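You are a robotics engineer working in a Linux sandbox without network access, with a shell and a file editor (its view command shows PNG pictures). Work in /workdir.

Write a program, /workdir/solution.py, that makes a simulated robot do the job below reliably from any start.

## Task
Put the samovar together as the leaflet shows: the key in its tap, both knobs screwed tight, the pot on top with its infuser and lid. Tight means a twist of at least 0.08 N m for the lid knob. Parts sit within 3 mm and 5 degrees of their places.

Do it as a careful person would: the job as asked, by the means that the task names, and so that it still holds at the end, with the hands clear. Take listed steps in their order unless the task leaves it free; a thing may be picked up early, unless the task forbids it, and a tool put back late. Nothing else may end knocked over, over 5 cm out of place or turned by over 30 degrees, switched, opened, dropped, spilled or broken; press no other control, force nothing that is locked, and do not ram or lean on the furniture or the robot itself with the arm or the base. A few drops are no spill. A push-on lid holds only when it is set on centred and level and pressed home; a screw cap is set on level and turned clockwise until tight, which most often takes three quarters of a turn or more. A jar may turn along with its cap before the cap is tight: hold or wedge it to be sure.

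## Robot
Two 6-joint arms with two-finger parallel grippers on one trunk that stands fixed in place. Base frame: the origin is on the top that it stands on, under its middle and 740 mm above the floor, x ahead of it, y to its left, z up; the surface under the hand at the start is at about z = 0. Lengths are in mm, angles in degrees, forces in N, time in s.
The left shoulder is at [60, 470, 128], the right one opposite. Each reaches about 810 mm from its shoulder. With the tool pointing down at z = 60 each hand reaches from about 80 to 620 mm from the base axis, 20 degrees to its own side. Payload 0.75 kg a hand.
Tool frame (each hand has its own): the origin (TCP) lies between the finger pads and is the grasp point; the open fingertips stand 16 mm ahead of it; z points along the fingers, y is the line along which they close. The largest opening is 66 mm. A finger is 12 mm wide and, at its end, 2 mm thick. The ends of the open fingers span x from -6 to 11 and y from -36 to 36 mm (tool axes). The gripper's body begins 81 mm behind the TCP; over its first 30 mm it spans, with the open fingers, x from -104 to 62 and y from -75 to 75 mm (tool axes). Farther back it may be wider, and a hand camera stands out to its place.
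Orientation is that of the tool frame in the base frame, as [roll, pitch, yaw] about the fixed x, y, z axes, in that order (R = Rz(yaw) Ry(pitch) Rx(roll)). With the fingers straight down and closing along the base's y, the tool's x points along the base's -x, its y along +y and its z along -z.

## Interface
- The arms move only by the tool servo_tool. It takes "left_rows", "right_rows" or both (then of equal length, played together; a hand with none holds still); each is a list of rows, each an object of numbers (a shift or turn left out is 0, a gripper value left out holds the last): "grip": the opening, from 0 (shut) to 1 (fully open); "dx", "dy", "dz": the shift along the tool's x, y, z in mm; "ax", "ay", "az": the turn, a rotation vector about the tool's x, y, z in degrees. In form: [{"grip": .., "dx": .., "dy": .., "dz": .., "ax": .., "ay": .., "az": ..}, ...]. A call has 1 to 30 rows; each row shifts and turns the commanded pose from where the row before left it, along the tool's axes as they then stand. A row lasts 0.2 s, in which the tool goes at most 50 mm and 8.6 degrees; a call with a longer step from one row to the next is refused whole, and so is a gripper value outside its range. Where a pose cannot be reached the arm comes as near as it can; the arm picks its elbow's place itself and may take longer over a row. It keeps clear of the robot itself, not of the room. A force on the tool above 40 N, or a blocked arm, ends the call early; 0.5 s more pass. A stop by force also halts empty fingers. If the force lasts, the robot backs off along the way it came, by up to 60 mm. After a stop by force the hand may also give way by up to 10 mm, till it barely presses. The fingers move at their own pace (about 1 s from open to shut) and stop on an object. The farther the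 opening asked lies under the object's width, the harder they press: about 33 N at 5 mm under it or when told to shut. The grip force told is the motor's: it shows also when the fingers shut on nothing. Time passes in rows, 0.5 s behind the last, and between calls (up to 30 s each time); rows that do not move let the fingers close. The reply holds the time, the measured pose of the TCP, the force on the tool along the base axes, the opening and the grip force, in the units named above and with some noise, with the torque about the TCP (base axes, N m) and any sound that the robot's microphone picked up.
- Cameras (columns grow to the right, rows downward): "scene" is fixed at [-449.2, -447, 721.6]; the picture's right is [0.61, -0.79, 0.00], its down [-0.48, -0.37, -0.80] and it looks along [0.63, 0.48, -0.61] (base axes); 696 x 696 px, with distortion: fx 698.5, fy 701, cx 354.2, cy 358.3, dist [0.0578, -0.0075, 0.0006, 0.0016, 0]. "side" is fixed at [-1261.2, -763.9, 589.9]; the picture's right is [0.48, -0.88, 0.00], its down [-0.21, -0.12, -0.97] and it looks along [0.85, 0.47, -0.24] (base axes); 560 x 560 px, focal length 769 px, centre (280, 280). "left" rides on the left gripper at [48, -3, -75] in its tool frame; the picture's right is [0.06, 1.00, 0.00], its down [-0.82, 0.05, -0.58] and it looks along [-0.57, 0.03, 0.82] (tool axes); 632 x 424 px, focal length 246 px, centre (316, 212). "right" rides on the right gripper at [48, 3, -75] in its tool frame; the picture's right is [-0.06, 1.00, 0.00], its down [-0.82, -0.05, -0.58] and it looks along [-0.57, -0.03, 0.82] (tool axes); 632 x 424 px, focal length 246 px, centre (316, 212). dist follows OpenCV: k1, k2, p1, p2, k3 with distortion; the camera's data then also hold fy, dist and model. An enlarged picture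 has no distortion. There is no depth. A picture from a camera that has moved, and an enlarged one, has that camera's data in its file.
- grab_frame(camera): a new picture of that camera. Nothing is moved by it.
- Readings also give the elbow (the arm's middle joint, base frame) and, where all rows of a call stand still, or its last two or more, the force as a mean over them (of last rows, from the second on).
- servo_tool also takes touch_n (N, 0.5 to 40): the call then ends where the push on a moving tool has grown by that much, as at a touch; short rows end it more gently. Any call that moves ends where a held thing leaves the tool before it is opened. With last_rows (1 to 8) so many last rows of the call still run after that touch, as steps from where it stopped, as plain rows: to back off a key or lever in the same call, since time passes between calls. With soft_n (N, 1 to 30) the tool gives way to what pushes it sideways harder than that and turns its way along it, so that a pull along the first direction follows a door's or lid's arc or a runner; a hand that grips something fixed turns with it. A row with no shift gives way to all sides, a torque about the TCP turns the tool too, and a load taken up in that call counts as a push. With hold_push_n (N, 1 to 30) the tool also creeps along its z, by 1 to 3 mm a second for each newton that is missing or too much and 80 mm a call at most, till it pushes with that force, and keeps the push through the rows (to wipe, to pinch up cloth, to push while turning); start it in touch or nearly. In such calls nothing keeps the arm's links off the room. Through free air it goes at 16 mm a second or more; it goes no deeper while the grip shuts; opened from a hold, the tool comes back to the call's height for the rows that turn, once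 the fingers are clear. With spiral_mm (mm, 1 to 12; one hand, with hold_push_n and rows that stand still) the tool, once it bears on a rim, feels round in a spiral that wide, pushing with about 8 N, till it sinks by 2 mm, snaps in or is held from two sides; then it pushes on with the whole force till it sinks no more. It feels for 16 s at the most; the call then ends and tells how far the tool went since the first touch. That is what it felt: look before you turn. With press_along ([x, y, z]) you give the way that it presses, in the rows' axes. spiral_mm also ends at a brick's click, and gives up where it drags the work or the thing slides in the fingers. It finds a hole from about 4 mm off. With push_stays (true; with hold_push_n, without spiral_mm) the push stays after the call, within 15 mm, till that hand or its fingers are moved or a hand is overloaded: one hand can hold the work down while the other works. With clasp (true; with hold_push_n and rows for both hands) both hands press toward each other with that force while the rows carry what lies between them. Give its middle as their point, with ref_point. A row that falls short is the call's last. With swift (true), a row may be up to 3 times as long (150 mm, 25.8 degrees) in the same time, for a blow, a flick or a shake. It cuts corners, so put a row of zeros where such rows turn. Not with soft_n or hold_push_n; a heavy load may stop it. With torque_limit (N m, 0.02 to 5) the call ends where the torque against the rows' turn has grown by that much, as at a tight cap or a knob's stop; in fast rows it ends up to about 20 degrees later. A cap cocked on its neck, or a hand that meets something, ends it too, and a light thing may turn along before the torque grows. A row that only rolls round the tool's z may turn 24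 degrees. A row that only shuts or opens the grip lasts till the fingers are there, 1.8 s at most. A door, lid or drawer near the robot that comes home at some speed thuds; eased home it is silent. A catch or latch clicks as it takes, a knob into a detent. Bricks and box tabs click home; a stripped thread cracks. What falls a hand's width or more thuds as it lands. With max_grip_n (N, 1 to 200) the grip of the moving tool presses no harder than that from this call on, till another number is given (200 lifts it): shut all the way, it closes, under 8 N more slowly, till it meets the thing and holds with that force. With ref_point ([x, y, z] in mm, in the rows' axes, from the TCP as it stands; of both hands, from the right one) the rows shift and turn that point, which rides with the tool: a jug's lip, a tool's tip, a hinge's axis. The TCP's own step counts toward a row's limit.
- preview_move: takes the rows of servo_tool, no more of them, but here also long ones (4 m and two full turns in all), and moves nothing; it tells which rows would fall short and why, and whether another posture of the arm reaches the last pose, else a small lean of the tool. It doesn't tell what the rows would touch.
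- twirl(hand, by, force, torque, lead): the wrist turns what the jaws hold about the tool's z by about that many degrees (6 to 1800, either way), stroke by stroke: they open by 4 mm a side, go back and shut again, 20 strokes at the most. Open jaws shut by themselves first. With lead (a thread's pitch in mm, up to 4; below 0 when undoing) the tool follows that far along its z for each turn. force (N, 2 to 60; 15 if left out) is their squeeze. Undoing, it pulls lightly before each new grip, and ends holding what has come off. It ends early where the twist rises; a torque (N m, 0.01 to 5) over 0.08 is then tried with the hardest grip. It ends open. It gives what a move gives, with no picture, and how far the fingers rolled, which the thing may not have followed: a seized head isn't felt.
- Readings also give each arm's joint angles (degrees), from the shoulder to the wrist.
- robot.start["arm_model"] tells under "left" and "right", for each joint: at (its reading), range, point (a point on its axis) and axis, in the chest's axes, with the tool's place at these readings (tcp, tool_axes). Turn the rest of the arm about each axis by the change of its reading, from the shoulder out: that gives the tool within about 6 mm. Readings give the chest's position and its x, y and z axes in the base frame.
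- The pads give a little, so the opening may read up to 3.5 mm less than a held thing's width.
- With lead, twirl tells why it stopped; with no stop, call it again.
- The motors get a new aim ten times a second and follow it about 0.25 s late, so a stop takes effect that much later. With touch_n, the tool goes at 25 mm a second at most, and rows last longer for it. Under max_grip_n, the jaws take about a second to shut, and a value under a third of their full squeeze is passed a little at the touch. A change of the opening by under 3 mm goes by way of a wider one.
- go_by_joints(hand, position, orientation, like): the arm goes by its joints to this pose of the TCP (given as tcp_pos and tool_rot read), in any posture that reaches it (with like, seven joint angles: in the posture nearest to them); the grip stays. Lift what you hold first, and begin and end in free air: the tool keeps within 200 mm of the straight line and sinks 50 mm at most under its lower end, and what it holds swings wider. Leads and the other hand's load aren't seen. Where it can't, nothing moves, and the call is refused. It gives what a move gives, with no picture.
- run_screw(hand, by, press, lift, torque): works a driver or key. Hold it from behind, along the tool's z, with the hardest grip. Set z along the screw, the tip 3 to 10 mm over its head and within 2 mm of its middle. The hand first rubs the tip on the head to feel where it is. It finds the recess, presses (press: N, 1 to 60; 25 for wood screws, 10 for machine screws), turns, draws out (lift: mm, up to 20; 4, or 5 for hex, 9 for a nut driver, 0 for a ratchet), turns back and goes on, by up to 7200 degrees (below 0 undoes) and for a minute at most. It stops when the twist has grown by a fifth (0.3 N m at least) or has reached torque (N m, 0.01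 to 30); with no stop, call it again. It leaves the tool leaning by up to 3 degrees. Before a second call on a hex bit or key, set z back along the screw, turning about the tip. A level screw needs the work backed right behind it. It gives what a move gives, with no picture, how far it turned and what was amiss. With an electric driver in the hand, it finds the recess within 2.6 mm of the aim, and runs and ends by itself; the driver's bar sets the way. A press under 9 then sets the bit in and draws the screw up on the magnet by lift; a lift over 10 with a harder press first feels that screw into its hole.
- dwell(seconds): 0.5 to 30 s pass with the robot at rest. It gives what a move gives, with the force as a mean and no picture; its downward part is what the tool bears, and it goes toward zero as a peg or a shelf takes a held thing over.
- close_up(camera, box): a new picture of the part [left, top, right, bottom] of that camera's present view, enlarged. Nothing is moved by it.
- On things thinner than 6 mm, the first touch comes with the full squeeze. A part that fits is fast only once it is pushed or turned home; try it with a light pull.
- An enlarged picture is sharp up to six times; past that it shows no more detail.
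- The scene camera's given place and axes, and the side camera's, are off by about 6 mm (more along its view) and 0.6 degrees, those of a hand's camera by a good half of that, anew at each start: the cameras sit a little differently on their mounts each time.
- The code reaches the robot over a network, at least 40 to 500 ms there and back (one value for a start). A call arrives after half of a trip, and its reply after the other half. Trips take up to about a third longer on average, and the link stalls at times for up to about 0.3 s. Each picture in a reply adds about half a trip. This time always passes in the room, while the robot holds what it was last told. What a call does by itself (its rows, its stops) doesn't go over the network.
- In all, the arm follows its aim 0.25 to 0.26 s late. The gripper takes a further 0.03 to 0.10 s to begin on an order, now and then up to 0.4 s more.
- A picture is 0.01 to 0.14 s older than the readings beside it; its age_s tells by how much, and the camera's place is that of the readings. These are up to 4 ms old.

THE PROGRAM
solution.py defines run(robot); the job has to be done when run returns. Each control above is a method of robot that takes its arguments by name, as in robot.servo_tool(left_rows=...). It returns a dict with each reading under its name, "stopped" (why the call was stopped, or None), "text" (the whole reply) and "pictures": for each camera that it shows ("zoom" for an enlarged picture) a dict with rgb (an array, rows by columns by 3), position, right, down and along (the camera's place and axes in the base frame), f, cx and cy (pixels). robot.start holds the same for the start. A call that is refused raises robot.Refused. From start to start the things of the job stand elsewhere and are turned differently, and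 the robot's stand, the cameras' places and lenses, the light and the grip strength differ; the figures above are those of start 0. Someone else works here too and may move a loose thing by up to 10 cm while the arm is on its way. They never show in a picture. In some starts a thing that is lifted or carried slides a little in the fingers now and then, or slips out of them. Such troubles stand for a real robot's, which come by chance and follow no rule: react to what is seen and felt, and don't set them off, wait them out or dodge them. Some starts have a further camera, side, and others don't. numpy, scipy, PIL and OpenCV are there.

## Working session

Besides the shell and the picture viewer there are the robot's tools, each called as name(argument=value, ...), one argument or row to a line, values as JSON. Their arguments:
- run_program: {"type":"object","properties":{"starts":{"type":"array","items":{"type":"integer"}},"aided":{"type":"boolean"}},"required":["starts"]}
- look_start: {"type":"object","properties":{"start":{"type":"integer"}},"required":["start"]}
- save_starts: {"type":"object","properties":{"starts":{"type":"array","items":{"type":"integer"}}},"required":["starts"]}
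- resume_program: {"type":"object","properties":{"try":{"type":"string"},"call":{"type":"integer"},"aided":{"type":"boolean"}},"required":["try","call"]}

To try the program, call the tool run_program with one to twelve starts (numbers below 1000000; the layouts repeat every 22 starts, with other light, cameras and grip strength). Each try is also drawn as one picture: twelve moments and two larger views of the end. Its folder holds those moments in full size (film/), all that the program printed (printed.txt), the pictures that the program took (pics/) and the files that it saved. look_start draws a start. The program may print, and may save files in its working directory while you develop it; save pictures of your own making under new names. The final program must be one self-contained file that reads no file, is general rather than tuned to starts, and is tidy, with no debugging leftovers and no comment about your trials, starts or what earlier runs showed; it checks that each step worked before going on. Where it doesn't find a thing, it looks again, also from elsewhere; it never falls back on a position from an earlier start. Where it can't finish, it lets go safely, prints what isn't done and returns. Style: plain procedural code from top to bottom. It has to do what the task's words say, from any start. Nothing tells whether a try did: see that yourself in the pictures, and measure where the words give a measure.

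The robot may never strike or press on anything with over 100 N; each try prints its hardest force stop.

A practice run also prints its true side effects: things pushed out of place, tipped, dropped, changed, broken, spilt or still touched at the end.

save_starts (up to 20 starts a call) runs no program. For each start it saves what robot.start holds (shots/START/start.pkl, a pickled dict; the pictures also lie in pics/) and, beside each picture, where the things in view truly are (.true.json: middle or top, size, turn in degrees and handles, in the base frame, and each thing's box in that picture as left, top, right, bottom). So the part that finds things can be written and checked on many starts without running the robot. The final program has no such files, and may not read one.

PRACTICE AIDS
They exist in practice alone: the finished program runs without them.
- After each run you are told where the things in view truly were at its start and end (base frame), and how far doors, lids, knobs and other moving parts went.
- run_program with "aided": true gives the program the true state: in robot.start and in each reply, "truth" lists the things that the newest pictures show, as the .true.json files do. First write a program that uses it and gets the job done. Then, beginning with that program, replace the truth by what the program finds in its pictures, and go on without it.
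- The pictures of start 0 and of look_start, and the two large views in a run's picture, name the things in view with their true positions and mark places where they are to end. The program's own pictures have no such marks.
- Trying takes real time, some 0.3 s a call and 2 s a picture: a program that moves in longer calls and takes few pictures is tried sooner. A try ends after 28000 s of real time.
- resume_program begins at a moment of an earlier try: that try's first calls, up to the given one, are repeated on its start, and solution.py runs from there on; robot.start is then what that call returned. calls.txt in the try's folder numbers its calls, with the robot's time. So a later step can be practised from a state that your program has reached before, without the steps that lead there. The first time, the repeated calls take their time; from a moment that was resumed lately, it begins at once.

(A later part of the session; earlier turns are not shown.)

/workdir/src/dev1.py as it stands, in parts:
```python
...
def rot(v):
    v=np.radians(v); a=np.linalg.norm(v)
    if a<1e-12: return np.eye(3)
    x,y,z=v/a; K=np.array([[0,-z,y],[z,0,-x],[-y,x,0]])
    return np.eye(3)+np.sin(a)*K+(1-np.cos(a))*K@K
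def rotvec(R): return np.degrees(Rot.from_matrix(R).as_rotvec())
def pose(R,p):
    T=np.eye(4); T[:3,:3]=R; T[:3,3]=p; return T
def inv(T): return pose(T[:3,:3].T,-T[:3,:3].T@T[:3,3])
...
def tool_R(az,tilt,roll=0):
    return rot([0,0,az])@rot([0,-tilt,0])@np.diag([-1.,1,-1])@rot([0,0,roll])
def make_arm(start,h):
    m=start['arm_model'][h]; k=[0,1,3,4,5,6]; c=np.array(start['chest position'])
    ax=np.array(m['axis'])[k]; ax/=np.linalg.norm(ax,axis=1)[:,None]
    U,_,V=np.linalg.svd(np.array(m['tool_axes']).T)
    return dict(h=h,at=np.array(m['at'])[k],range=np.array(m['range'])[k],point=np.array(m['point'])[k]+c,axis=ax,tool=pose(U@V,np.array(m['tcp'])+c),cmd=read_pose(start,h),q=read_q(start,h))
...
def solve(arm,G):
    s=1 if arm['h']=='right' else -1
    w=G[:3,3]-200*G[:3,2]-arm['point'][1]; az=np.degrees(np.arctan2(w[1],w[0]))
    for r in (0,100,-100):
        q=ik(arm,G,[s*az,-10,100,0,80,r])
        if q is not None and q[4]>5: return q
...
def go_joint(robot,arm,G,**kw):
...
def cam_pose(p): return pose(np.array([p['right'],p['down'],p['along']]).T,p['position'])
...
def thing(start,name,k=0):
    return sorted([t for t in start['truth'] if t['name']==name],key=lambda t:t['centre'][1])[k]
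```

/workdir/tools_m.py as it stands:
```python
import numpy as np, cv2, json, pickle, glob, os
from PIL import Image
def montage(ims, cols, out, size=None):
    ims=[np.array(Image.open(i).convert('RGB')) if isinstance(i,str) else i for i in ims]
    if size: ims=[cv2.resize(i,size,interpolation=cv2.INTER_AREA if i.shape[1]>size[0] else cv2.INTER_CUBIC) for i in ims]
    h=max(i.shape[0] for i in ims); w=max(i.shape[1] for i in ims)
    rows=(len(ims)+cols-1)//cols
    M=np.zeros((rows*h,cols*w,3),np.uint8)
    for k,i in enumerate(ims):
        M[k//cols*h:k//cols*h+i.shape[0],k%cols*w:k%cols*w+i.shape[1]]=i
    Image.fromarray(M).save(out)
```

View /workdir/v/m3.png

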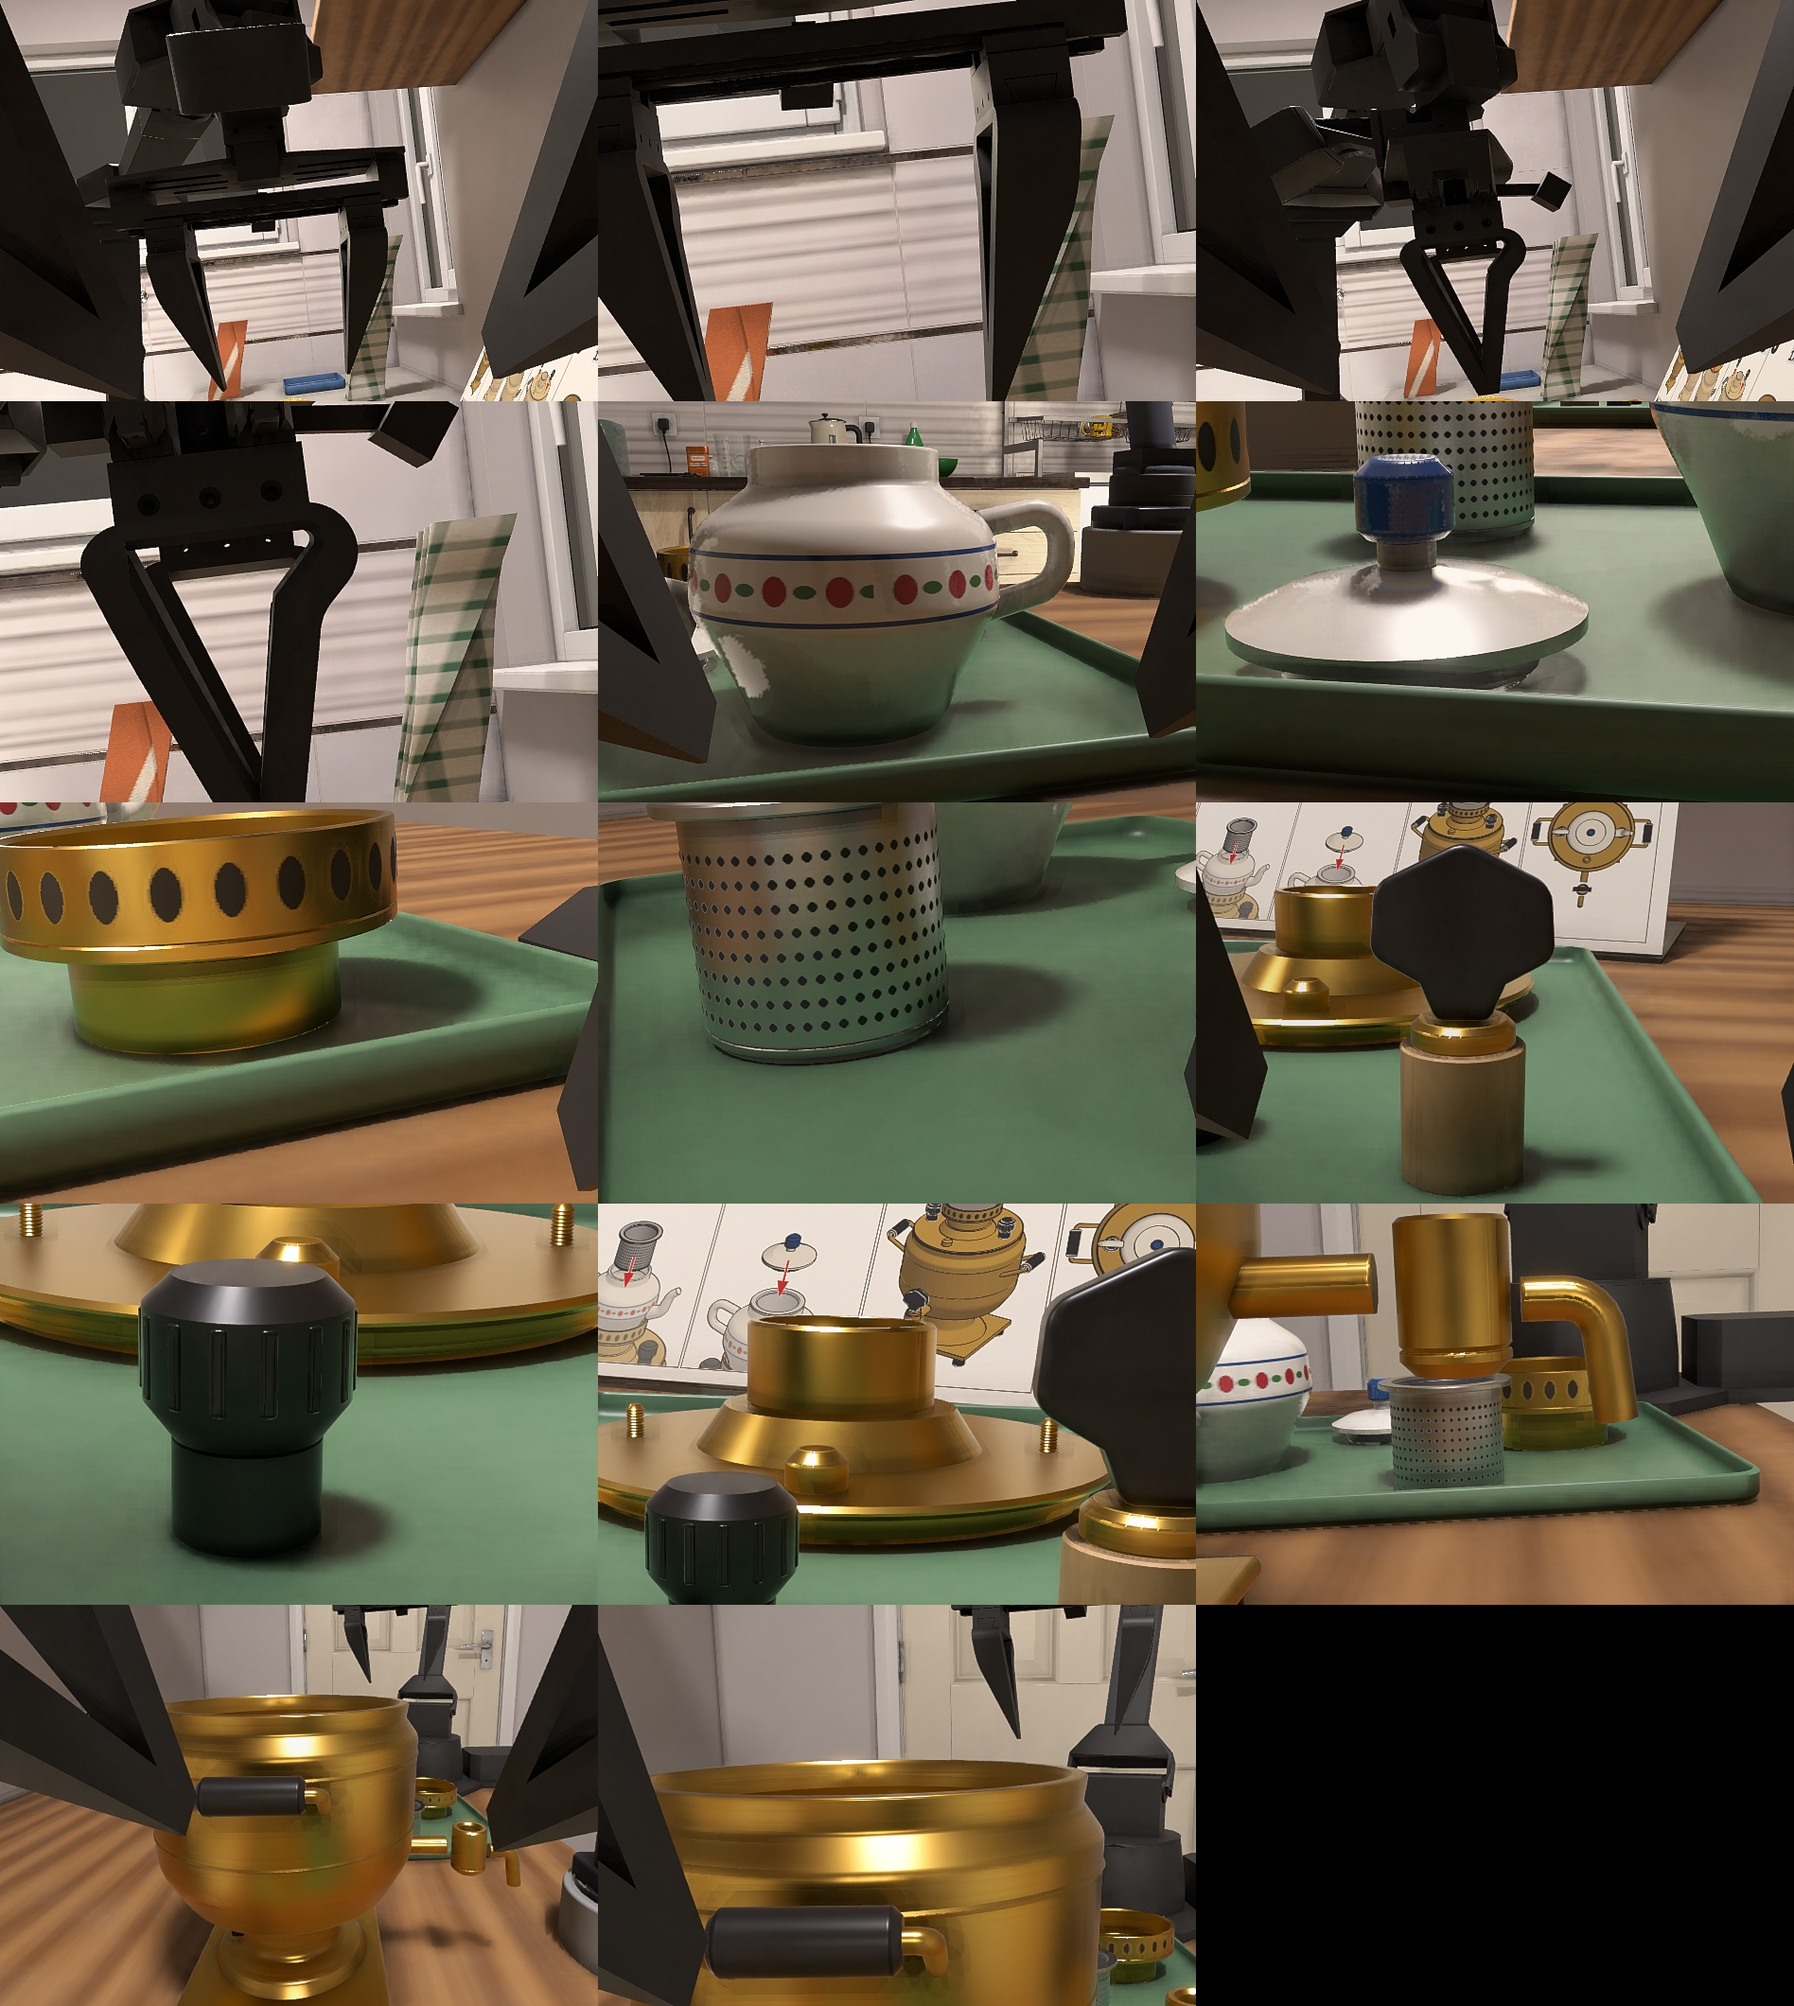

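```bash
cd /workdir; cat > src/vis1.py <<'E'
import cv2
from scipy.spatial import ConvexHull
from scipy.ndimage import gaussian_filter1d, maximum_filter1d
def move(T,P): return np.asarray(P,float)@T[:3,:3].T+T[:3,3]
def unit(v): return v/np.maximum(np.linalg.norm(v,axis=-1,keepdims=True),1e-9)
def twist(d): return pose(rot(d[3:]),d[:3])
def lathe(profile,at=(0,0,0),turn=(0,0,0),weight=1.):
    p=np.array([tuple(v)+(0,)*(3-len(v)) for v in profile],float)
    return dict(prof=p[:,:2],crease=p[:,2],frame=pose(rot(turn),at),weight=weight)
def block(points,weight=1.,solid=True):
    P=np.array(points,float); H=ConvexHull(P); E=[]
    for f,(tri,nb) in enumerate(zip(H.simplices,H.neighbors)):
        for k,g in enumerate(nb):
            if g>f and H.equations[f,:3]@H.equations[g,:3]<0.99999: E.append((tri[k-1],tri[k-2],f,g))
    return dict(points=P,planes=H.equations,ridges=np.array(E),frame=np.eye(4),weight=weight,solid=solid)
def lathe_edges(s,eye,step):
    p=s['prof']; d=np.diff(p,axis=0); n=unit(np.c_[d[:,1],-d[:,0]])
    rho,az=np.hypot(*eye[:2]),np.arctan2(eye[1],eye[0]); out=[]
    def add(rz,th,tan,nrm,w,i,f):
        c,si=np.cos(th),np.sin(th); o=np.ones_like(th)
        D=np.c_[-si,c,0*o] if tan is None else np.c_[tan[0]*c,tan[0]*si,tan[1]*o]
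        out.append(np.c_[rz[0]*c,rz[0]*si,rz[1]*o,D,nrm[0]*c,nrm[0]*si,nrm[1]*o,w*o,(i+f)*o,th])
    for i,(r,z) in enumerate(p):
        if r<.1: continue
        m=int(np.clip(2*np.pi*r/step,12,240)); th=az+(np.arange(m)+.5)*2*np.pi/m
        a,b=n[i-1],n[i%len(n)]
        if i==len(p)-1 and np.allclose(p[0],p[-1]): continue
        fa,fb=[k[0]*(rho*np.cos(th-az)-r)+k[1]*(eye[2]-z)>0 for k in (a,b)]
        w=np.where(fa!=fb,1.,s['crease'][i]*(fa&fb)); k=w>0
        if k.any(): add((r,z),th[k],None,unit(a+b),w[k],i,0)
    for i in range(len(d)):
        c=(p[i]@n[i]-n[i,1]*eye[2])/(n[i,0]*rho+1e-12); m=int(round(np.linalg.norm(d[i])/step))
        if abs(c)<1 and m:
            f=(np.arange(m)+.5)/m
            for sg in (1,-1): add((p[i]+f[:,None]*d[i]).T,np.full(m,az+sg*np.arccos(c)),unit(d[i]),n[i],1.,i,f)
    return np.vstack(out) if out else np.zeros((0,12))
def block_edges(s,eye,step):
    front=s['planes'][:,:3]@eye+s['planes'][:,3]>0; out=[]
    for a,b,f,g in s['ridges']:
        if front[f]!=front[g]:
            A,B=s['points'][a],s['points'][b]; m=int(round(np.linalg.norm(B-A)/step))
            if m:
                t=(np.arange(m)+.5)/m
                out.append(np.c_[A+t[:,None]*(B-A),np.tile(np.r_[unit(B-A),unit(s['planes'][f,:3]+s['planes'][g,:3]),1,0,0],(m,1))])
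    return np.vstack(out) if out else np.zeros((0,12))
def hidden(s,P,eye):
    V=eye-P
    if 'planes' in s:
        if not s['solid']: return np.zeros(len(P),bool)
        h=P@s['planes'][:,:3].T+s['planes'][:,3]; k=V@s['planes'][:,:3].T; t=-h/np.where(k==0,1e-12,k)
        return np.maximum(np.where(k<0,t,0).max(1),0)<np.minimum(np.where(k>=0,t,1).min(1),1)
    p=s['prof']; d=np.diff(p,axis=0); n=unit(np.c_[d[:,1],-d[:,0]]); c=(p[:-1]*n).sum(1)
    u=c-n[:,1]*P[:,2:]; v=-n[:,1]*V[:,2:]; k=n[:,0]**2
    a=k*(V[:,:2]**2).sum(1)[:,None]-v*v+1e-12; b=k*(P[:,:2]*V[:,:2]).sum(1)[:,None]-u*v; cc=k*(P[:,:2]**2).sum(1)[:,None]-u*u
    root=np.sqrt(np.maximum(b*b-a*cc,0)); hit=np.zeros(len(P),bool)
    for sg in (1,-1):
        t=(-b+sg*root)/a; r=np.hypot(P[:,:1]+t*V[:,:1],P[:,1:2]+t*V[:,1:2]); z=P[:,2:]+t*V[:,2:]
        f=((r-p[:-1,0])*d[:,0]+(z-p[:-1,1])*d[:,1])/(d*d).sum(1)
        hit|=((t>0)&(t<1)&(f>=0)&(f<=1)&(abs(r*n[:,0]+z*n[:,1]-c)<.01)).any(1)
    return hit
def pixel(pic,Q): return Q[...,:2]/np.maximum(Q[...,2:],1e-3)*pic['f']+[pic['cx'],pic['cy']]
def outline(pic,model,T,others=(),gap=6,margin=3):
    """T: model pose in camera frame. returns points, tangents (model frame), weights, tags"""
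    eye=inv(T)[:3,3]; rows=[]
    for j,s in enumerate(model):
        if not s['weight']: continue
        F=s['frame']; e=move(inv(F),eye); mid=np.r_[0,0,s['prof'][:,1].mean()] if 'prof' in s else s['points'].mean(0)
        E=(lathe_edges if 'prof' in s else block_edges)(s,e,gap*np.linalg.norm(e-mid)/pic['f'])
        rows.append(np.c_[move(F,E[:,:3]),E[:,3:6]@F[:3,:3].T,E[:,6:9]@F[:3,:3].T,E[:,9]*s['weight'],E[:,10:],np.full(len(E),j)])
    E=np.vstack(rows); Q=move(T,E[:,:3]); u=pixel(pic,Q); H,W=pic['rgb'].shape[:2]
    E=E[(Q[:,2]>10)&(u>margin).all(1)&(u<[W-margin,H-margin]).all(1)]
    for m,M in [(model,T)]+list(others):
        for s in m:
            F=inv(M@s['frame']); E=E[~hidden(s,move(F@T,E[:,:3]+.2*E[:,6:9]),F[:3,3])]
    return E[:,:3],E[:,3:6],E[:,9],E[:,10:]
def linearise(pic,T,P,D):
    Q=move(T,P); u=pixel(pic,Q); t=unit(pixel(pic,Q+.05*D@T[:3,:3].T)-u); n=np.c_[-t[:,1],t[:,0]]
    g=np.c_[n,-(n*Q[:,:2]).sum(1)/Q[:,2]]*pic['f']/Q[:,2:]@T[:3,:3]
    return u,n,np.c_[g,np.radians(np.cross(P,g))]
def ridge(pic,u,n,reach):
    if 'log' not in pic: pic['log']=np.log(pic['rgb'].astype(np.float32)+25)
    k=np.arange(-reach-4,reach+5); t=np.c_[n[:,1],-n[:,0]]; line=0
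    for s in (-2,-1,0,1,2):
        X=(u[:,None]-.5+s*t[:,None]+k[:,None]*n[:,None]).astype(np.float32)
        line=line+cv2.remap(pic['log'],X[...,0],X[...,1],cv2.INTER_LINEAR,borderMode=cv2.BORDER_REPLICATE)/5
    g=np.linalg.norm(gaussian_filter1d(line,.9,axis=1,order=1),axis=2)
    return g[:,4:-4]
def peaks(g):
    a,b,c=g[:,:-2],g[:,1:-1],g[:,2:]; top=(b>a)&(b>=c)
    h=np.maximum(b-.6*gaussian_filter1d(g,3,axis=1)[:,1:-1]-.002,0)
    at=np.arange(b.shape[1])-b.shape[1]//2+np.where(top,.5*(a-c)/np.minimum(a-2*b+c,-1e-9),0)
    return at,np.where(top,h/(h+.015),0)
def fit(pic,model,T,cov,others=(),rounds=3,rng=np.random.default_rng(0)):
    """T prior pose (camera frame), cov 6x6 of twist in model frame"""
    x=np.zeros(6); L=np.linalg.inv(cov); C=cov
    for it in range(rounds):
        P,D,w,_=outline(pic,model,T@twist(x),others)
        if len(P)<12: return T,0.,cov
        u,n,J=linearise(pic,T@twist(x),P,D)
        sp=np.sqrt(((J@C)*J).sum(1).mean()); reach=int(np.clip(3*sp+4,6,90))
        at,h=peaks(ridge(pic,u,n,reach)); mid=h.shape[1]//2; gain=w*min(1,150/w.sum())
        d=np.zeros(6)
        if sp>1.2:
            X=rng.multivariate_normal(d,C,1500); sig=sp/3; k=rng.permutation(len(P))[:400]; gk=gain[k]*len(P)/len(k)
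            while True:
                S=h[k].copy()
                for o in range(1,min(int(2.5*sig)+1,mid)):
                    f=np.exp(-.5*(o/sig)**2); S[:,o:]=np.maximum(S[:,o:],f*h[k,:-o]); S[:,:-o]=np.maximum(S[:,:-o],f*h[k,o:])
                S[:,[0,-1]]=0
                for rep in range(2):
                    I=np.clip(np.rint(X@J[k].T).astype(int)+mid,0,2*mid)
                    v=S[np.arange(len(k)),I]@gk-.5*(((X+x)@L)*(X+x)).sum(1)
                    best=X[np.argsort(-v)[:150]]
                    X=np.r_[best,best[rng.integers(150,size=1350)]+.5*(best[rng.integers(150,size=1350)]-best[rng.integers(150,size=1350)])*rng.uniform(.2,1.2,(1350,1))]
                if sig<=1: break
                sig=max(1,sig*.7)
            d=best[0]
        for sig in (1.5,1.2,1,.8,.8,.8,.8):
            e=at-(J@d)[:,None]; p=h*np.exp(-.5*(e/sig)**2); tot=p.sum(1)+.1
            a=gain*p.sum(1)/tot; A=(J.T*a)@J/.25
            d=d+np.linalg.solve(A+L,J.T@(gain*(p*e).sum(1)/tot)/.25-L@(x+d))
        Tn=T@twist(x)@twist(d); X=inv(T)@Tn; x=np.r_[X[:3,3],rotvec(X[:3,:3])]
        post=np.linalg.inv(A+L); C=post+C*min(.1,(2.5/sp)**2)*(it==0 and sp>6)
    return T@twist(x),float((w*p.max(1)).sum()/w.sum()),post
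def draw(pic,items,scale=1):
    im=cv2.resize(pic['rgb'],None,fx=scale,fy=scale,interpolation=cv2.INTER_CUBIC)
    for k,(m,T) in enumerate(items):
        P,D,w,_=outline(pic,m,T,items[:k]+items[k+1:])
        for u,a in zip(pixel(pic,move(T,P)),w): cv2.circle(im,tuple(int(v) for v in np.rint((u*scale-.5)*8)),7,(255,0,255) if a>.9 else (0,255,255),-1,cv2.LINE_AA,3)
    return im
E
cat > src/models1.py <<'E'
def rounded_box(a,b,r,zs):
    return [(sx*(a-r+r*np.cos(t)),sy*(b-r+r*np.sin(t)),z) for sx in (1,-1) for sy in (1,-1) for t in np.radians([0,30,60,90]) for z in zs]
M={}
M['tray']=[block(rounded_box(105,145,14,(1,12)),solid=False)]
M['pot']=[lathe([(0,0),(26,0),(28,3),(43,35),(44.5,45),(41.5,57),(27,70,.5),(27,79,.3),(26,80,.3),(23.5,80,.3),(22.5,79,.5),(22.5,68),(0,5)])]
M['cap']=[lathe([(0,0),(19,0),(19,7),(27.5,7,.5),(27.5,9,.5),(18,13.5),(4.5,16,.3),(4.5,20),(6,20),(7.5,21.5),(7.5,30.5,.5),(5,33,.5),(0,33)])]
M['crown']=[lathe([(23,0),(27,0,.5),(27,17),(40,20,.5),(40.5,21),(40.5,39,.5),(39.5,40,.5),(38,40,.5),(37,39,.5),(37,25),(23,18,.5),(23,0,.5)])]
M['infuser']=[lathe([(0,0),(20,0),(21.5,1.5),(21.5,43),(27,43),(27,44.5,.5),(21.5,44.5,.5),(20,43,.5),(20,2,.3),(0,2)])]
M['knob']=[lathe([(0,0),(7.5,0),(7.5,10,.3),(10.7,14,.3),(10.7,25,.5),(7.5,28,.5),(0,28)])]
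M['lid']=[lathe([(18,0),(67,0),(68,3),(68,8),(73,8,.5),(73,10,.5),(72,11,.5),(33,12,.5),(25,22,.5),(21.5,22,.5),(21.5,42,.5),(20.5,43,.5),(19,43,.5),(18,42,.5),(18,0,.5)]),
 lathe([(0,11),(2.5,11),(2.5,20),(1.5,21,.5),(0,21)],(52,0,0)),lathe([(0,11),(2.5,11),(2.5,20),(1.5,21,.5),(0,21)],(-52,0,0)),
 lathe([(0,11),(6,11,.5),(6,18,.5),(3.5,21,.5),(0,21)],(0,-48,0))]
BL=[(5,27),(8,34),(17,40),(17,51),(1,59)]
M['key']=[block([(s*x,y,z) for x,z in BL[1:] for s in (1,-1) for y in (-4,4)]),lathe([(0,0),(5,0),(6,22),(10,22,.5),(10,25,.5),(7,27,.5),(0,27)])]
M['holder']=[lathe([(0,-4),(11.7,-4),(11.7,21,.5),(10.7,22,.5),(0,22)])]
M['body']=[lathe([(0,20),(30,50),(62,70),(78,105),(81,130),(81,160),(73,173),(73,176),(75,181,.5),(73,183,.5),(71,183,.5),(69,180,.5),(69,170),(0,70)]),
 lathe([(0,-22),(8,-22),(8,22),(0,22)],(103,0,160),(90,0,0)),lathe([(0,-22),(8,-22),(8,22),(0,22)],(-103,0,160),(90,0,0))]
M['tap']=[lathe([(0,-32),(8,-32),(12,-28),(12,-1,.5),(11,0,.5),(8,0,.5),(6.5,-2,.5),(6,-22),(0,-22)])]
E
cat > v2.py <<'E'
from tools_m import *
for f in ('dev1','vis1','models1'): exec(open(f'src/{f}.py').read())
NAMES={'pot':('flowered samovar pot',0),'cap':('china pot lid',0),'crown':('samovar crown',0),'infuser':('tea infuser',0),'knob':('lid knob',0),'knob1':('lid knob',1),'lid':('samovar lid',0),'key':('tap key',0),'trayR':('green tray',0),'trayL':('green tray',1),'body':('brass samovar',0)}
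OFF={'body':(0,34,0),'pot':(-2,0,0)}
def world(truth):
    W={}
    for k,(n,i) in NAMES.items():
        try: t=thing({'truth':truth},n,i)
        except IndexError: continue
        W[k]=pose(rot([0,0,t['yaw']]),t['centre'][:2]+[t['foot_top_z'][0]])@pose(np.eye(3),OFF.get(k,(0,0,0)))
    return W
def mod(k): return M[k.rstrip('1LR')]
def cov_cam(T,mm,deg):
    """covariance in model frame for camera rotation about camera centre + translation"""
    e=inv(T)[:3,3]; K=np.radians(np.array([[0,-e[2],e[1]],[e[2],0,-e[0]],[-e[1],e[0],0]])); A=np.block([[np.eye(3),K],[np.zeros((3,3)),np.eye(3)]])
    return A@np.diag([mm**2]*3+[deg**2]*3)@A.T
E
cat > t1.py <<'E'
exec(open('v2.py').read())
import time
log,truth=pickle.load(open('runs/007_start22/log.pkl','rb')); W=world(truth); W['tap']=W['body']@pose(np.eye(3),(0,-115,88))
ims=[];res={}
for i,j,k in [(4,0,'pot'),(5,0,'cap'),(7,0,'crown'),(8,0,'infuser'),(11,0,'key'),(12,0,'knob'),(13,0,'lid'),(15,0,'tap'),(16,0,'body')]:
    p=log[i]['z'][j]; T=inv(cam_pose(p))@W[k]; t0=time.time()
    for rep in range(2): T,s,c=fit(p,M[k],T,cov_cam(T,4,2.5) if rep==0 else cov_cam(T,3,1))
    print(k,s,time.time()-t0); ims.append(draw(p,[(M[k],T)])[::-1,::-1]); res[k]=T
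montage(ims,3,'v/m1.png'); pickle.dump(res,open('v/res.pkl','wb'))
E
python3 t1.py
```

```text
pot 0.44588700296162775 0.19573259353637695
cap 0.24698388141875438 0.34954833984375
crown 0.27603682751100717 0.3397066593170166
infuser 0.1873979789915059 0.33618617057800293
key 0.3721959004417279 0.18248867988586426
knob 0.4165053960795601 0.29458022117614746
lid 0.2449708077729812 0.4192993640899658
tap 0.3624816851765535 0.16261553764343262
body 0.3978601887769969 0.23606157302856445
```

View /workdir/v/m1.png

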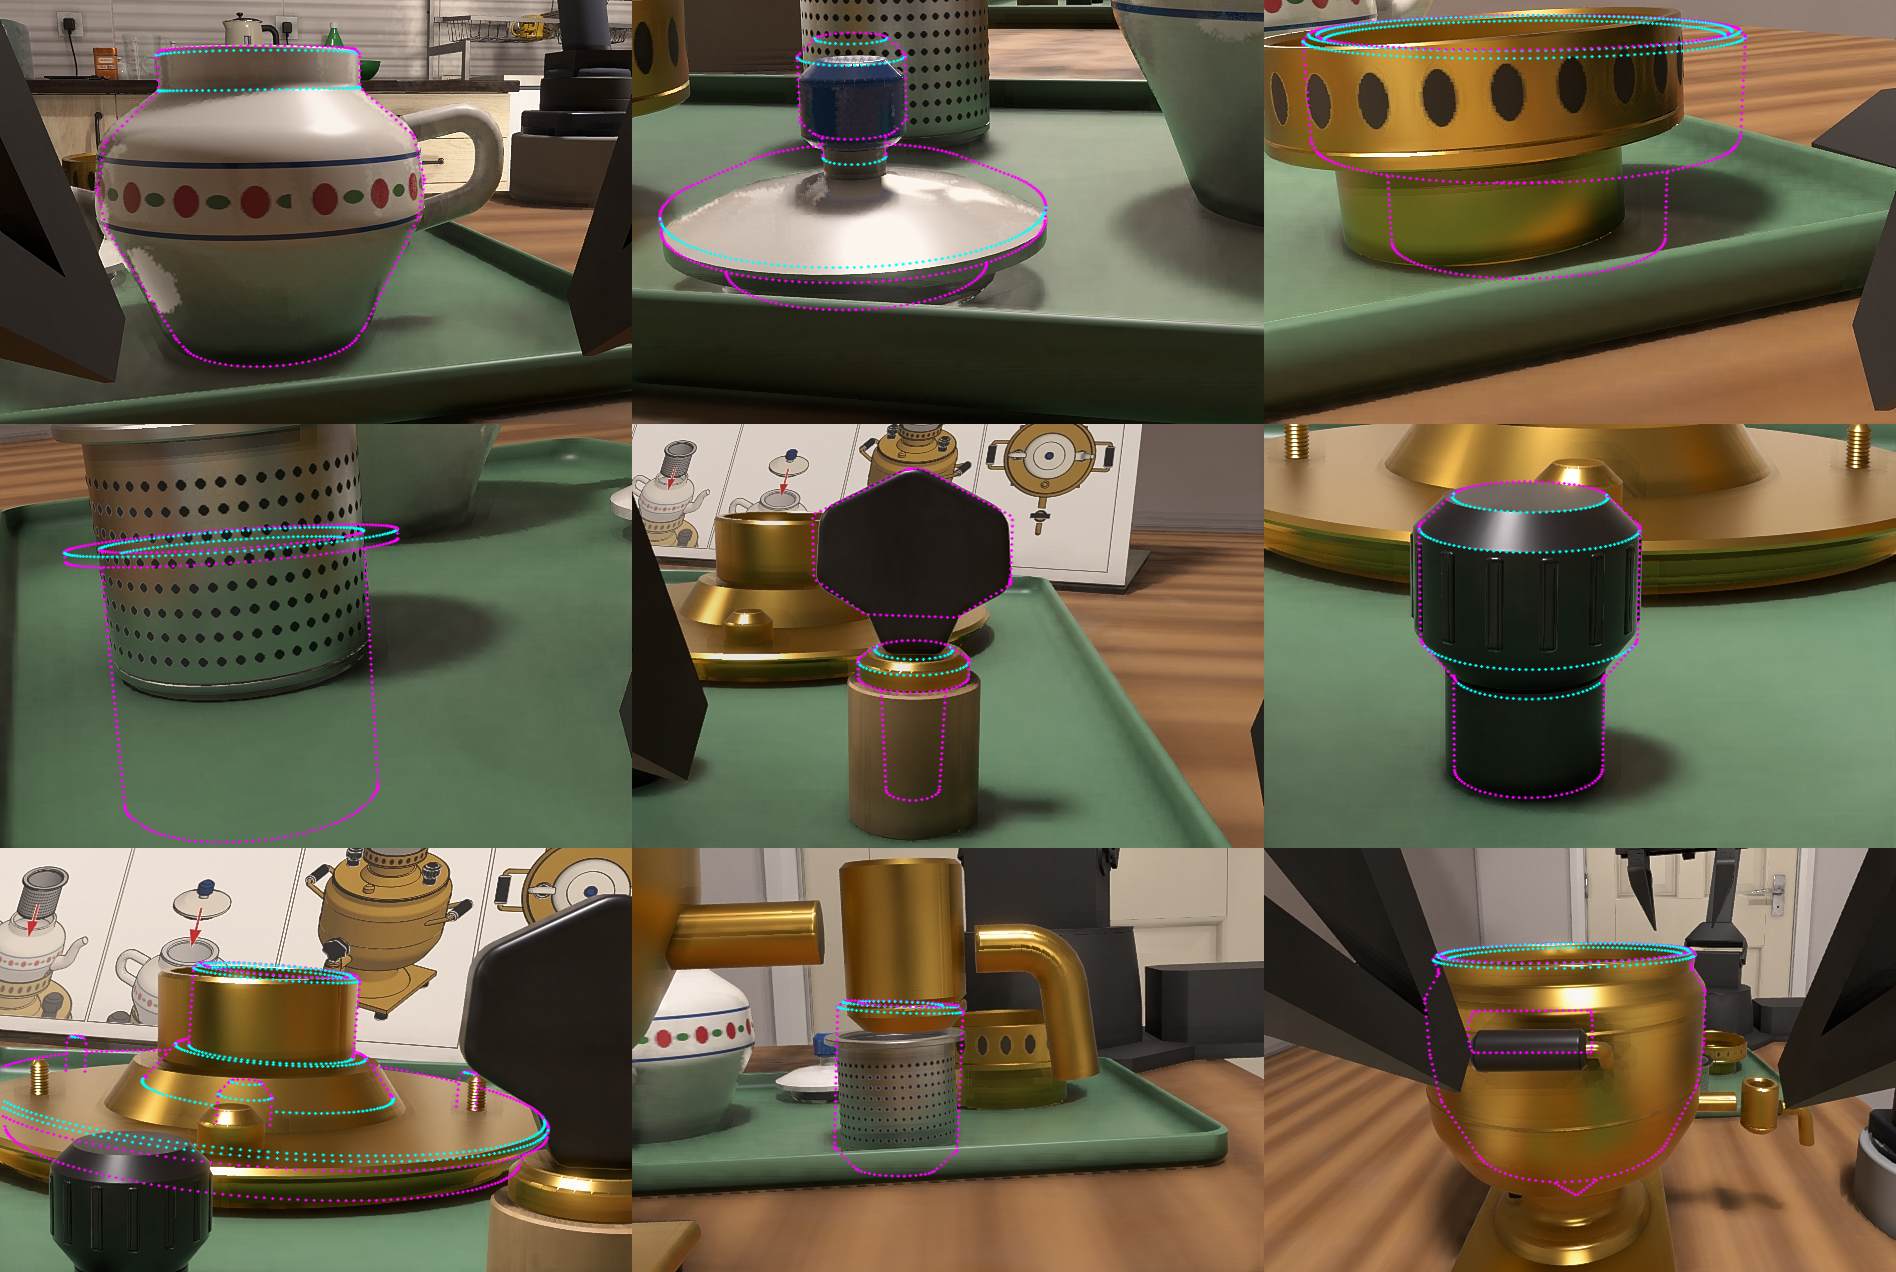

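```bash
cd /workdir; cat src/dev1.py > solution.py; cat >> solution.py <<'E'
import cv2
def run(robot):
    s=robot.start; A={h:make_arm(s,h) for h in ('left','right')}
    go_joint(robot,A['left'],pose(tool_R(-20,10),[380,400,330]))
    go_joint(robot,A['right'],pose(tool_R(10,10),[380,-450,330]))
    C=lambda n,k=0:np.array(thing(s,n,k)['centre'])
    b=thing(s,'brass samovar'); R=rot([0,0,b['yaw']]); sv=C('brass samovar')
    items=dict(key=(C('tap key'),40),lid=(C('samovar lid'),80),knob=(C('lid knob'),20),pot=(C('flowered samovar pot'),85),crown=(C('samovar crown'),50),infuser=(C('tea infuser'),40),cap=(C('china pot lid'),35),body=(sv+[0,0,10],135),rim=(sv+R@[0,33,80],90),tap=(sv+R@[0,-80,-15],45))
    log=[]
    for c in ('scene','side'):
        p=s['pictures'][c]; H=p['rgb'].shape[0]
        for k,(P,rad) in items.items():
            Q=move(inv(cam_pose(p)),P) if 0 else (P-p['position'])@cam_pose(p)[:3,:3]
            u=cv2.projectPoints(Q[None],np.zeros(3),np.zeros(3),np.array([[p['f'],0,p['cx']],[0,p.get('fy',p['f']),p['cy']],[0,0,1]]),np.array(p.get('dist',np.zeros(5)),float))[0][0,0]
            w=max(rad*p['f']/Q[2],H/12); u=np.clip(u,w,H-w)
            z=robot.close_up(camera=c,box=[int(u[0]-w),int(u[1]-w),int(u[0]+w),int(u[1]+w)])['pictures']['zoom']
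            log.append((c,k,z))
    pickle.dump((log,s['truth']),open('log.pkl','wb'))
E
```

```text
(no output)
```

run_program(
  starts=[0,3,13,23,29,32],
  aided=true,
)

```text
start 0: the program ran to its end; ended at 9 s after 22 calls; force stops 0; side effects: none; picture: runs/008_start0/film.png
truly, at the start (base frame, mm): brass samovar middle [208.0, 15.0, 92.0], turned -90.0 degrees; tap key middle [74.0, 215.0, 38.0], turned -86.0 degrees; samovar lid middle [220.0, 279.0, 26.0], turned -86.0 degrees; samovar crown middle [93.0, -288.0, 24.0], turned -86.0 degrees; flowered samovar pot middle [253.0, -244.0, 44.0], turned -86.0 degrees; tea infuser middle [142.0, -191.0, 26.0], turned -86.0 degrees; china pot lid middle [183.0, -315.0, 21.0], turned -86.0 degrees; lid knob middle [82.0, 330.0, 18.0], turned -86.0 degrees; lid knob middle [85.0, 275.0, 18.0], turned -86.0 degrees; samovar leaflet middle [488.0, 320.0, 133.0], turned -104.0 degrees; green tray middle [170.0, 276.0, 15.0], turned -86.0 degrees; green tray middle [171.0, -248.0, 7.0], turned -86.0 degrees
truly, at the end (base frame, mm): brass samovar middle [208.0, 15.0, 92.0], turned -90.0 degrees; tap key middle [74.0, 215.0, 38.0], turned -86.0 degrees; samovar lid middle [220.0, 279.0, 26.0], turned -86.0 degrees; samovar crown middle [93.0, -288.0, 24.0], turned -86.0 degrees; flowered samovar pot middle [253.0, -244.0, 44.0], turned -86.0 degrees; tea infuser middle [142.0, -191.0, 26.0], turned -86.0 degrees; china pot lid middle [183.0, -315.0, 21.0], turned -86.0 degrees; lid knob middle [82.0, 330.0, 18.0], turned -86.0 degrees; lid knob middle [85.0, 275.0, 18.0], turned -86.0 degrees; samovar leaflet middle [488.0, 320.0, 133.0], turned -104.0 degrees; green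 tray middle [170.0, 276.0, 15.0], turned -86.0 degrees; green tray middle [171.0, -248.0, 7.0], turned -86.0 degrees

start 3: the program ran to its end; ended at 14 s after 22 calls; force stops 0; side effects: none; picture: runs/008_start3/film.png
truly, at the start (base frame, mm): brass samovar middle [199.0, 10.0, 92.0], turned -84.0 degrees; tap key middle [45.0, 218.0, 38.0], turned -82.0 degrees; samovar lid middle [186.0, 294.0, 26.0], turned -82.0 degrees; samovar crown middle [92.0, -278.0, 24.0], turned -89.0 degrees; flowered samovar pot middle [253.0, -241.0, 44.0], turned -89.0 degrees; tea infuser middle [145.0, -184.0, 26.0], turned -89.0 degrees; china pot lid middle [180.0, -309.0, 21.0], turned -89.0 degrees; lid knob middle [44.0, 334.0, 18.0], turned -82.0 degrees; lid knob middle [52.0, 280.0, 18.0], turned -82.0 degrees; samovar leaflet middle [475.0, 322.0, 133.0], turned -98.0 degrees; green tray middle [171.0, -242.0, 7.0], turned -89.0 degrees; green tray middle [136.0, 287.0, 15.0], turned -82.0 degrees
truly, at the end (base frame, mm): brass samovar middle [199.0, 10.0, 92.0], turned -84.0 degrees; tap key middle [45.0, 218.0, 38.0], turned -82.0 degrees; samovar lid middle [186.0, 294.0, 26.0], turned -82.0 degrees; samovar crown middle [92.0, -278.0, 24.0], turned -89.0 degrees; flowered samovar pot middle [253.0, -241.0, 44.0], turned -89.0 degrees; tea infuser middle [145.0, -184.0, 26.0], turned -89.0 degrees; china pot lid middle [180.0, -309.0, 21.0], turned -89.0 degrees; lid knob middle [44.0, 334.0, 18.0], turned -82.0 degrees; lid knob middle [52.0, 280.0, 18.0], turned -82.0 degrees; samovar leaflet middle [475.0, 322.0, 133.0], turned -98.0 degrees; green tray middle [136.0, 287.0, 15.0], turned -82.0 degrees; green tray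 middle [171.0, -242.0, 7.0], turned -89.0 degrees

start 13: the program ran to its end; ended at 5 s after 22 calls; force stops 0; side effects: none; picture: runs/008_start13/film.png
truly, at the start (base frame, mm): brass samovar middle [201.0, 33.0, 92.0], turned -87.0 degrees; tap key middle [25.0, 234.0, 38.0], turned -87.0 degrees; samovar lid middle [172.0, 296.0, 26.0], turned -87.0 degrees; samovar crown middle [109.0, -324.0, 24.0], turned -73.0 degrees; flowered samovar pot middle [255.0, -245.0, 44.0], turned -73.0 degrees; tea infuser middle [135.0, -219.0, 26.0], turned -73.0 degrees; china pot lid middle [203.0, -330.0, 21.0], turned -73.0 degrees; lid knob middle [34.0, 350.0, 18.0], turned -87.0 degrees; lid knob middle [37.0, 295.0, 18.0], turned -87.0 degrees; samovar leaflet middle [474.0, 308.0, 133.0], turned -90.0 degrees; green tray middle [122.0, 294.0, 15.0], turned -87.0 degrees; green tray middle [176.0, -267.0, 7.0], turned -73.0 degrees
truly, at the end (base frame, mm): brass samovar middle [201.0, 33.0, 92.0], turned -87.0 degrees; tap key middle [25.0, 234.0, 38.0], turned -87.0 degrees; samovar lid middle [172.0, 296.0, 26.0], turned -87.0 degrees; samovar crown middle [109.0, -324.0, 24.0], turned -73.0 degrees; flowered samovar pot middle [255.0, -245.0, 44.0], turned -73.0 degrees; tea infuser middle [135.0, -219.0, 26.0], turned -73.0 degrees; china pot lid middle [203.0, -330.0, 21.0], turned -73.0 degrees; lid knob middle [34.0, 350.0, 18.0], turned -87.0 degrees; lid knob middle [37.0, 295.0, 18.0], turned -87.0 degrees; samovar leaflet middle [474.0, 308.0, 133.0], turned -90.0 degrees; green tray middle [176.0, -267.0, 7.0], turned -73.0 degrees; green tray middle [122.0, 294.0, 15.0], turned -87.0 degrees

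start 23: the program ran to its end; ended at 13 s after 22 calls; force stops 0; side effects: none; picture: runs/008_start23/film.png
truly, at the start (base frame, mm): brass samovar middle [216.0, -2.0, 92.0], turned -90.0 degrees; tap key middle [52.0, 229.0, 38.0], turned -102.0 degrees; samovar lid middle [210.0, 250.0, 26.0], turned -102.0 degrees; samovar crown middle [112.0, -308.0, 24.0], turned -85.0 degrees; flowered samovar pot middle [270.0, -259.0, 44.0], turned -85.0 degrees; tea infuser middle [158.0, -210.0, 26.0], turned -85.0 degrees; china pot lid middle [203.0, -332.0, 21.0], turned -85.0 degrees; lid knob middle [91.0, 338.0, 18.0], turned -102.0 degrees; lid knob middle [79.0, 284.0, 18.0], turned -102.0 degrees; samovar leaflet middle [498.0, 278.0, 133.0], turned -95.0 degrees; green tray middle [188.0, -265.0, 7.0], turned -85.0 degrees; green tray middle [161.0, 261.0, 15.0], turned -102.0 degrees
truly, at the end (base frame, mm): brass samovar middle [216.0, -2.0, 92.0], turned -90.0 degrees; tap key middle [52.0, 229.0, 38.0], turned -102.0 degrees; samovar lid middle [210.0, 250.0, 26.0], turned -102.0 degrees; samovar crown middle [112.0, -308.0, 24.0], turned -85.0 degrees; flowered samovar pot middle [270.0, -259.0, 44.0], turned -85.0 degrees; tea infuser middle [158.0, -210.0, 26.0], turned -85.0 degrees; china pot lid middle [203.0, -332.0, 21.0], turned -85.0 degrees; lid knob middle [91.0, 338.0, 18.0], turned -102.0 degrees; lid knob middle [79.0, 284.0, 18.0], turned -102.0 degrees; samovar leaflet middle [498.0, 278.0, 133.0], turned -95.0 degrees; green tray middle [161.0, 261.0, 15.0], turned -102.0 degrees; green tray middle [188.0, -265.0, 7.0], turned -85.0 degrees

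start 29: the program ran to its end; ended at 13 s after 22 calls; force stops 0; side effects: none; picture: runs/008_start29/film.png
truly, at the start (base frame, mm): brass samovar middle [210.0, 9.0, 92.0], turned -90.0 degrees; tap key middle [34.0, 204.0, 38.0], turned -81.0 degrees; samovar lid middle [174.0, 281.0, 26.0], turned -81.0 degrees; samovar crown middle [78.0, -270.0, 24.0], turned -94.0 degrees; flowered samovar pot middle [242.0, -248.0, 44.0], turned -94.0 degrees; tea infuser middle [139.0, -181.0, 26.0], turned -94.0 degrees; china pot lid middle [164.0, -309.0, 21.0], turned -94.0 degrees; lid knob middle [32.0, 320.0, 18.0], turned -81.0 degrees; lid knob middle [40.0, 266.0, 18.0], turned -81.0 degrees; green tray middle [160.0, -241.0, 7.0], turned -94.0 degrees; green tray middle [125.0, 274.0, 15.0], turned -81.0 degrees; samovar leaflet middle [504.0, 319.0, 133.0], turned -78.0 degrees
truly, at the end (base frame, mm): brass samovar middle [210.0, 9.0, 92.0], turned -90.0 degrees; tap key middle [34.0, 204.0, 38.0], turned -81.0 degrees; samovar lid middle [174.0, 281.0, 26.0], turned -81.0 degrees; samovar crown middle [78.0, -270.0, 24.0], turned -94.0 degrees; flowered samovar pot middle [242.0, -248.0, 44.0], turned -94.0 degrees; tea infuser middle [139.0, -181.0, 26.0], turned -94.0 degrees; china pot lid middle [164.0, -309.0, 21.0], turned -94.0 degrees; lid knob middle [32.0, 320.0, 18.0], turned -81.0 degrees; lid knob middle [40.0, 266.0, 18.0], turned -81.0 degrees; samovar leaflet middle [504.0, 319.0, 133.0], turned -78.0 degrees; green tray middle [125.0, 274.0, 15.0], turned -81.0 degrees; green tray middle [160.0, -241.0, 7.0], turned -94.0 degrees

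start 32: the program ran to its end; ended at 11 s after 22 calls; force stops 0; side effects: none; picture: runs/008_start32/film.png
truly, at the start (base frame, mm): brass samovar middle [217.0, -11.0, 92.0], turned -91.0 degrees; tap key middle [72.0, 210.0, 38.0], turned -85.0 degrees; samovar lid middle [217.0, 277.0, 26.0], turned -85.0 degrees; samovar crown middle [78.0, -280.0, 24.0], turned -90.0 degrees; flowered samovar pot middle [240.0, -246.0, 44.0], turned -90.0 degrees; tea infuser middle [133.0, -187.0, 26.0], turned -90.0 degrees; china pot lid middle [166.0, -313.0, 21.0], turned -90.0 degrees; lid knob middle [77.0, 325.0, 18.0], turned -85.0 degrees; lid knob middle [82.0, 271.0, 18.0], turned -85.0 degrees; green tray middle [158.0, -245.0, 7.0], turned -90.0 degrees; samovar leaflet middle [520.0, 252.0, 133.0], turned -85.0 degrees; green tray middle [167.0, 272.0, 15.0], turned -85.0 degrees
truly, at the end (base frame, mm): brass samovar middle [217.0, -11.0, 92.0], turned -91.0 degrees; tap key middle [72.0, 210.0, 38.0], turned -85.0 degrees; samovar lid middle [217.0, 277.0, 26.0], turned -85.0 degrees; samovar crown middle [78.0, -280.0, 24.0], turned -90.0 degrees; flowered samovar pot middle [240.0, -246.0, 44.0], turned -90.0 degrees; tea infuser middle [133.0, -187.0, 26.0], turned -90.0 degrees; china pot lid middle [166.0, -313.0, 21.0], turned -90.0 degrees; lid knob middle [77.0, 325.0, 18.0], turned -85.0 degrees; lid knob middle [82.0, 271.0, 18.0], turned -85.0 degrees; samovar leaflet middle [520.0, 252.0, 133.0], turned -85.0 degrees; green tray middle [167.0, 272.0, 15.0], turned -85.0 degrees; green tray middle [158.0, -245.0, 7.0], turned -90.0 degrees
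```

```bash
cd /workdir; ls runs
```

```text
003_start0
004_start0
005_start0
006_start0
007_start22
008_start0
008_start13
008_start23
008_start29
008_start3
008_start32
```

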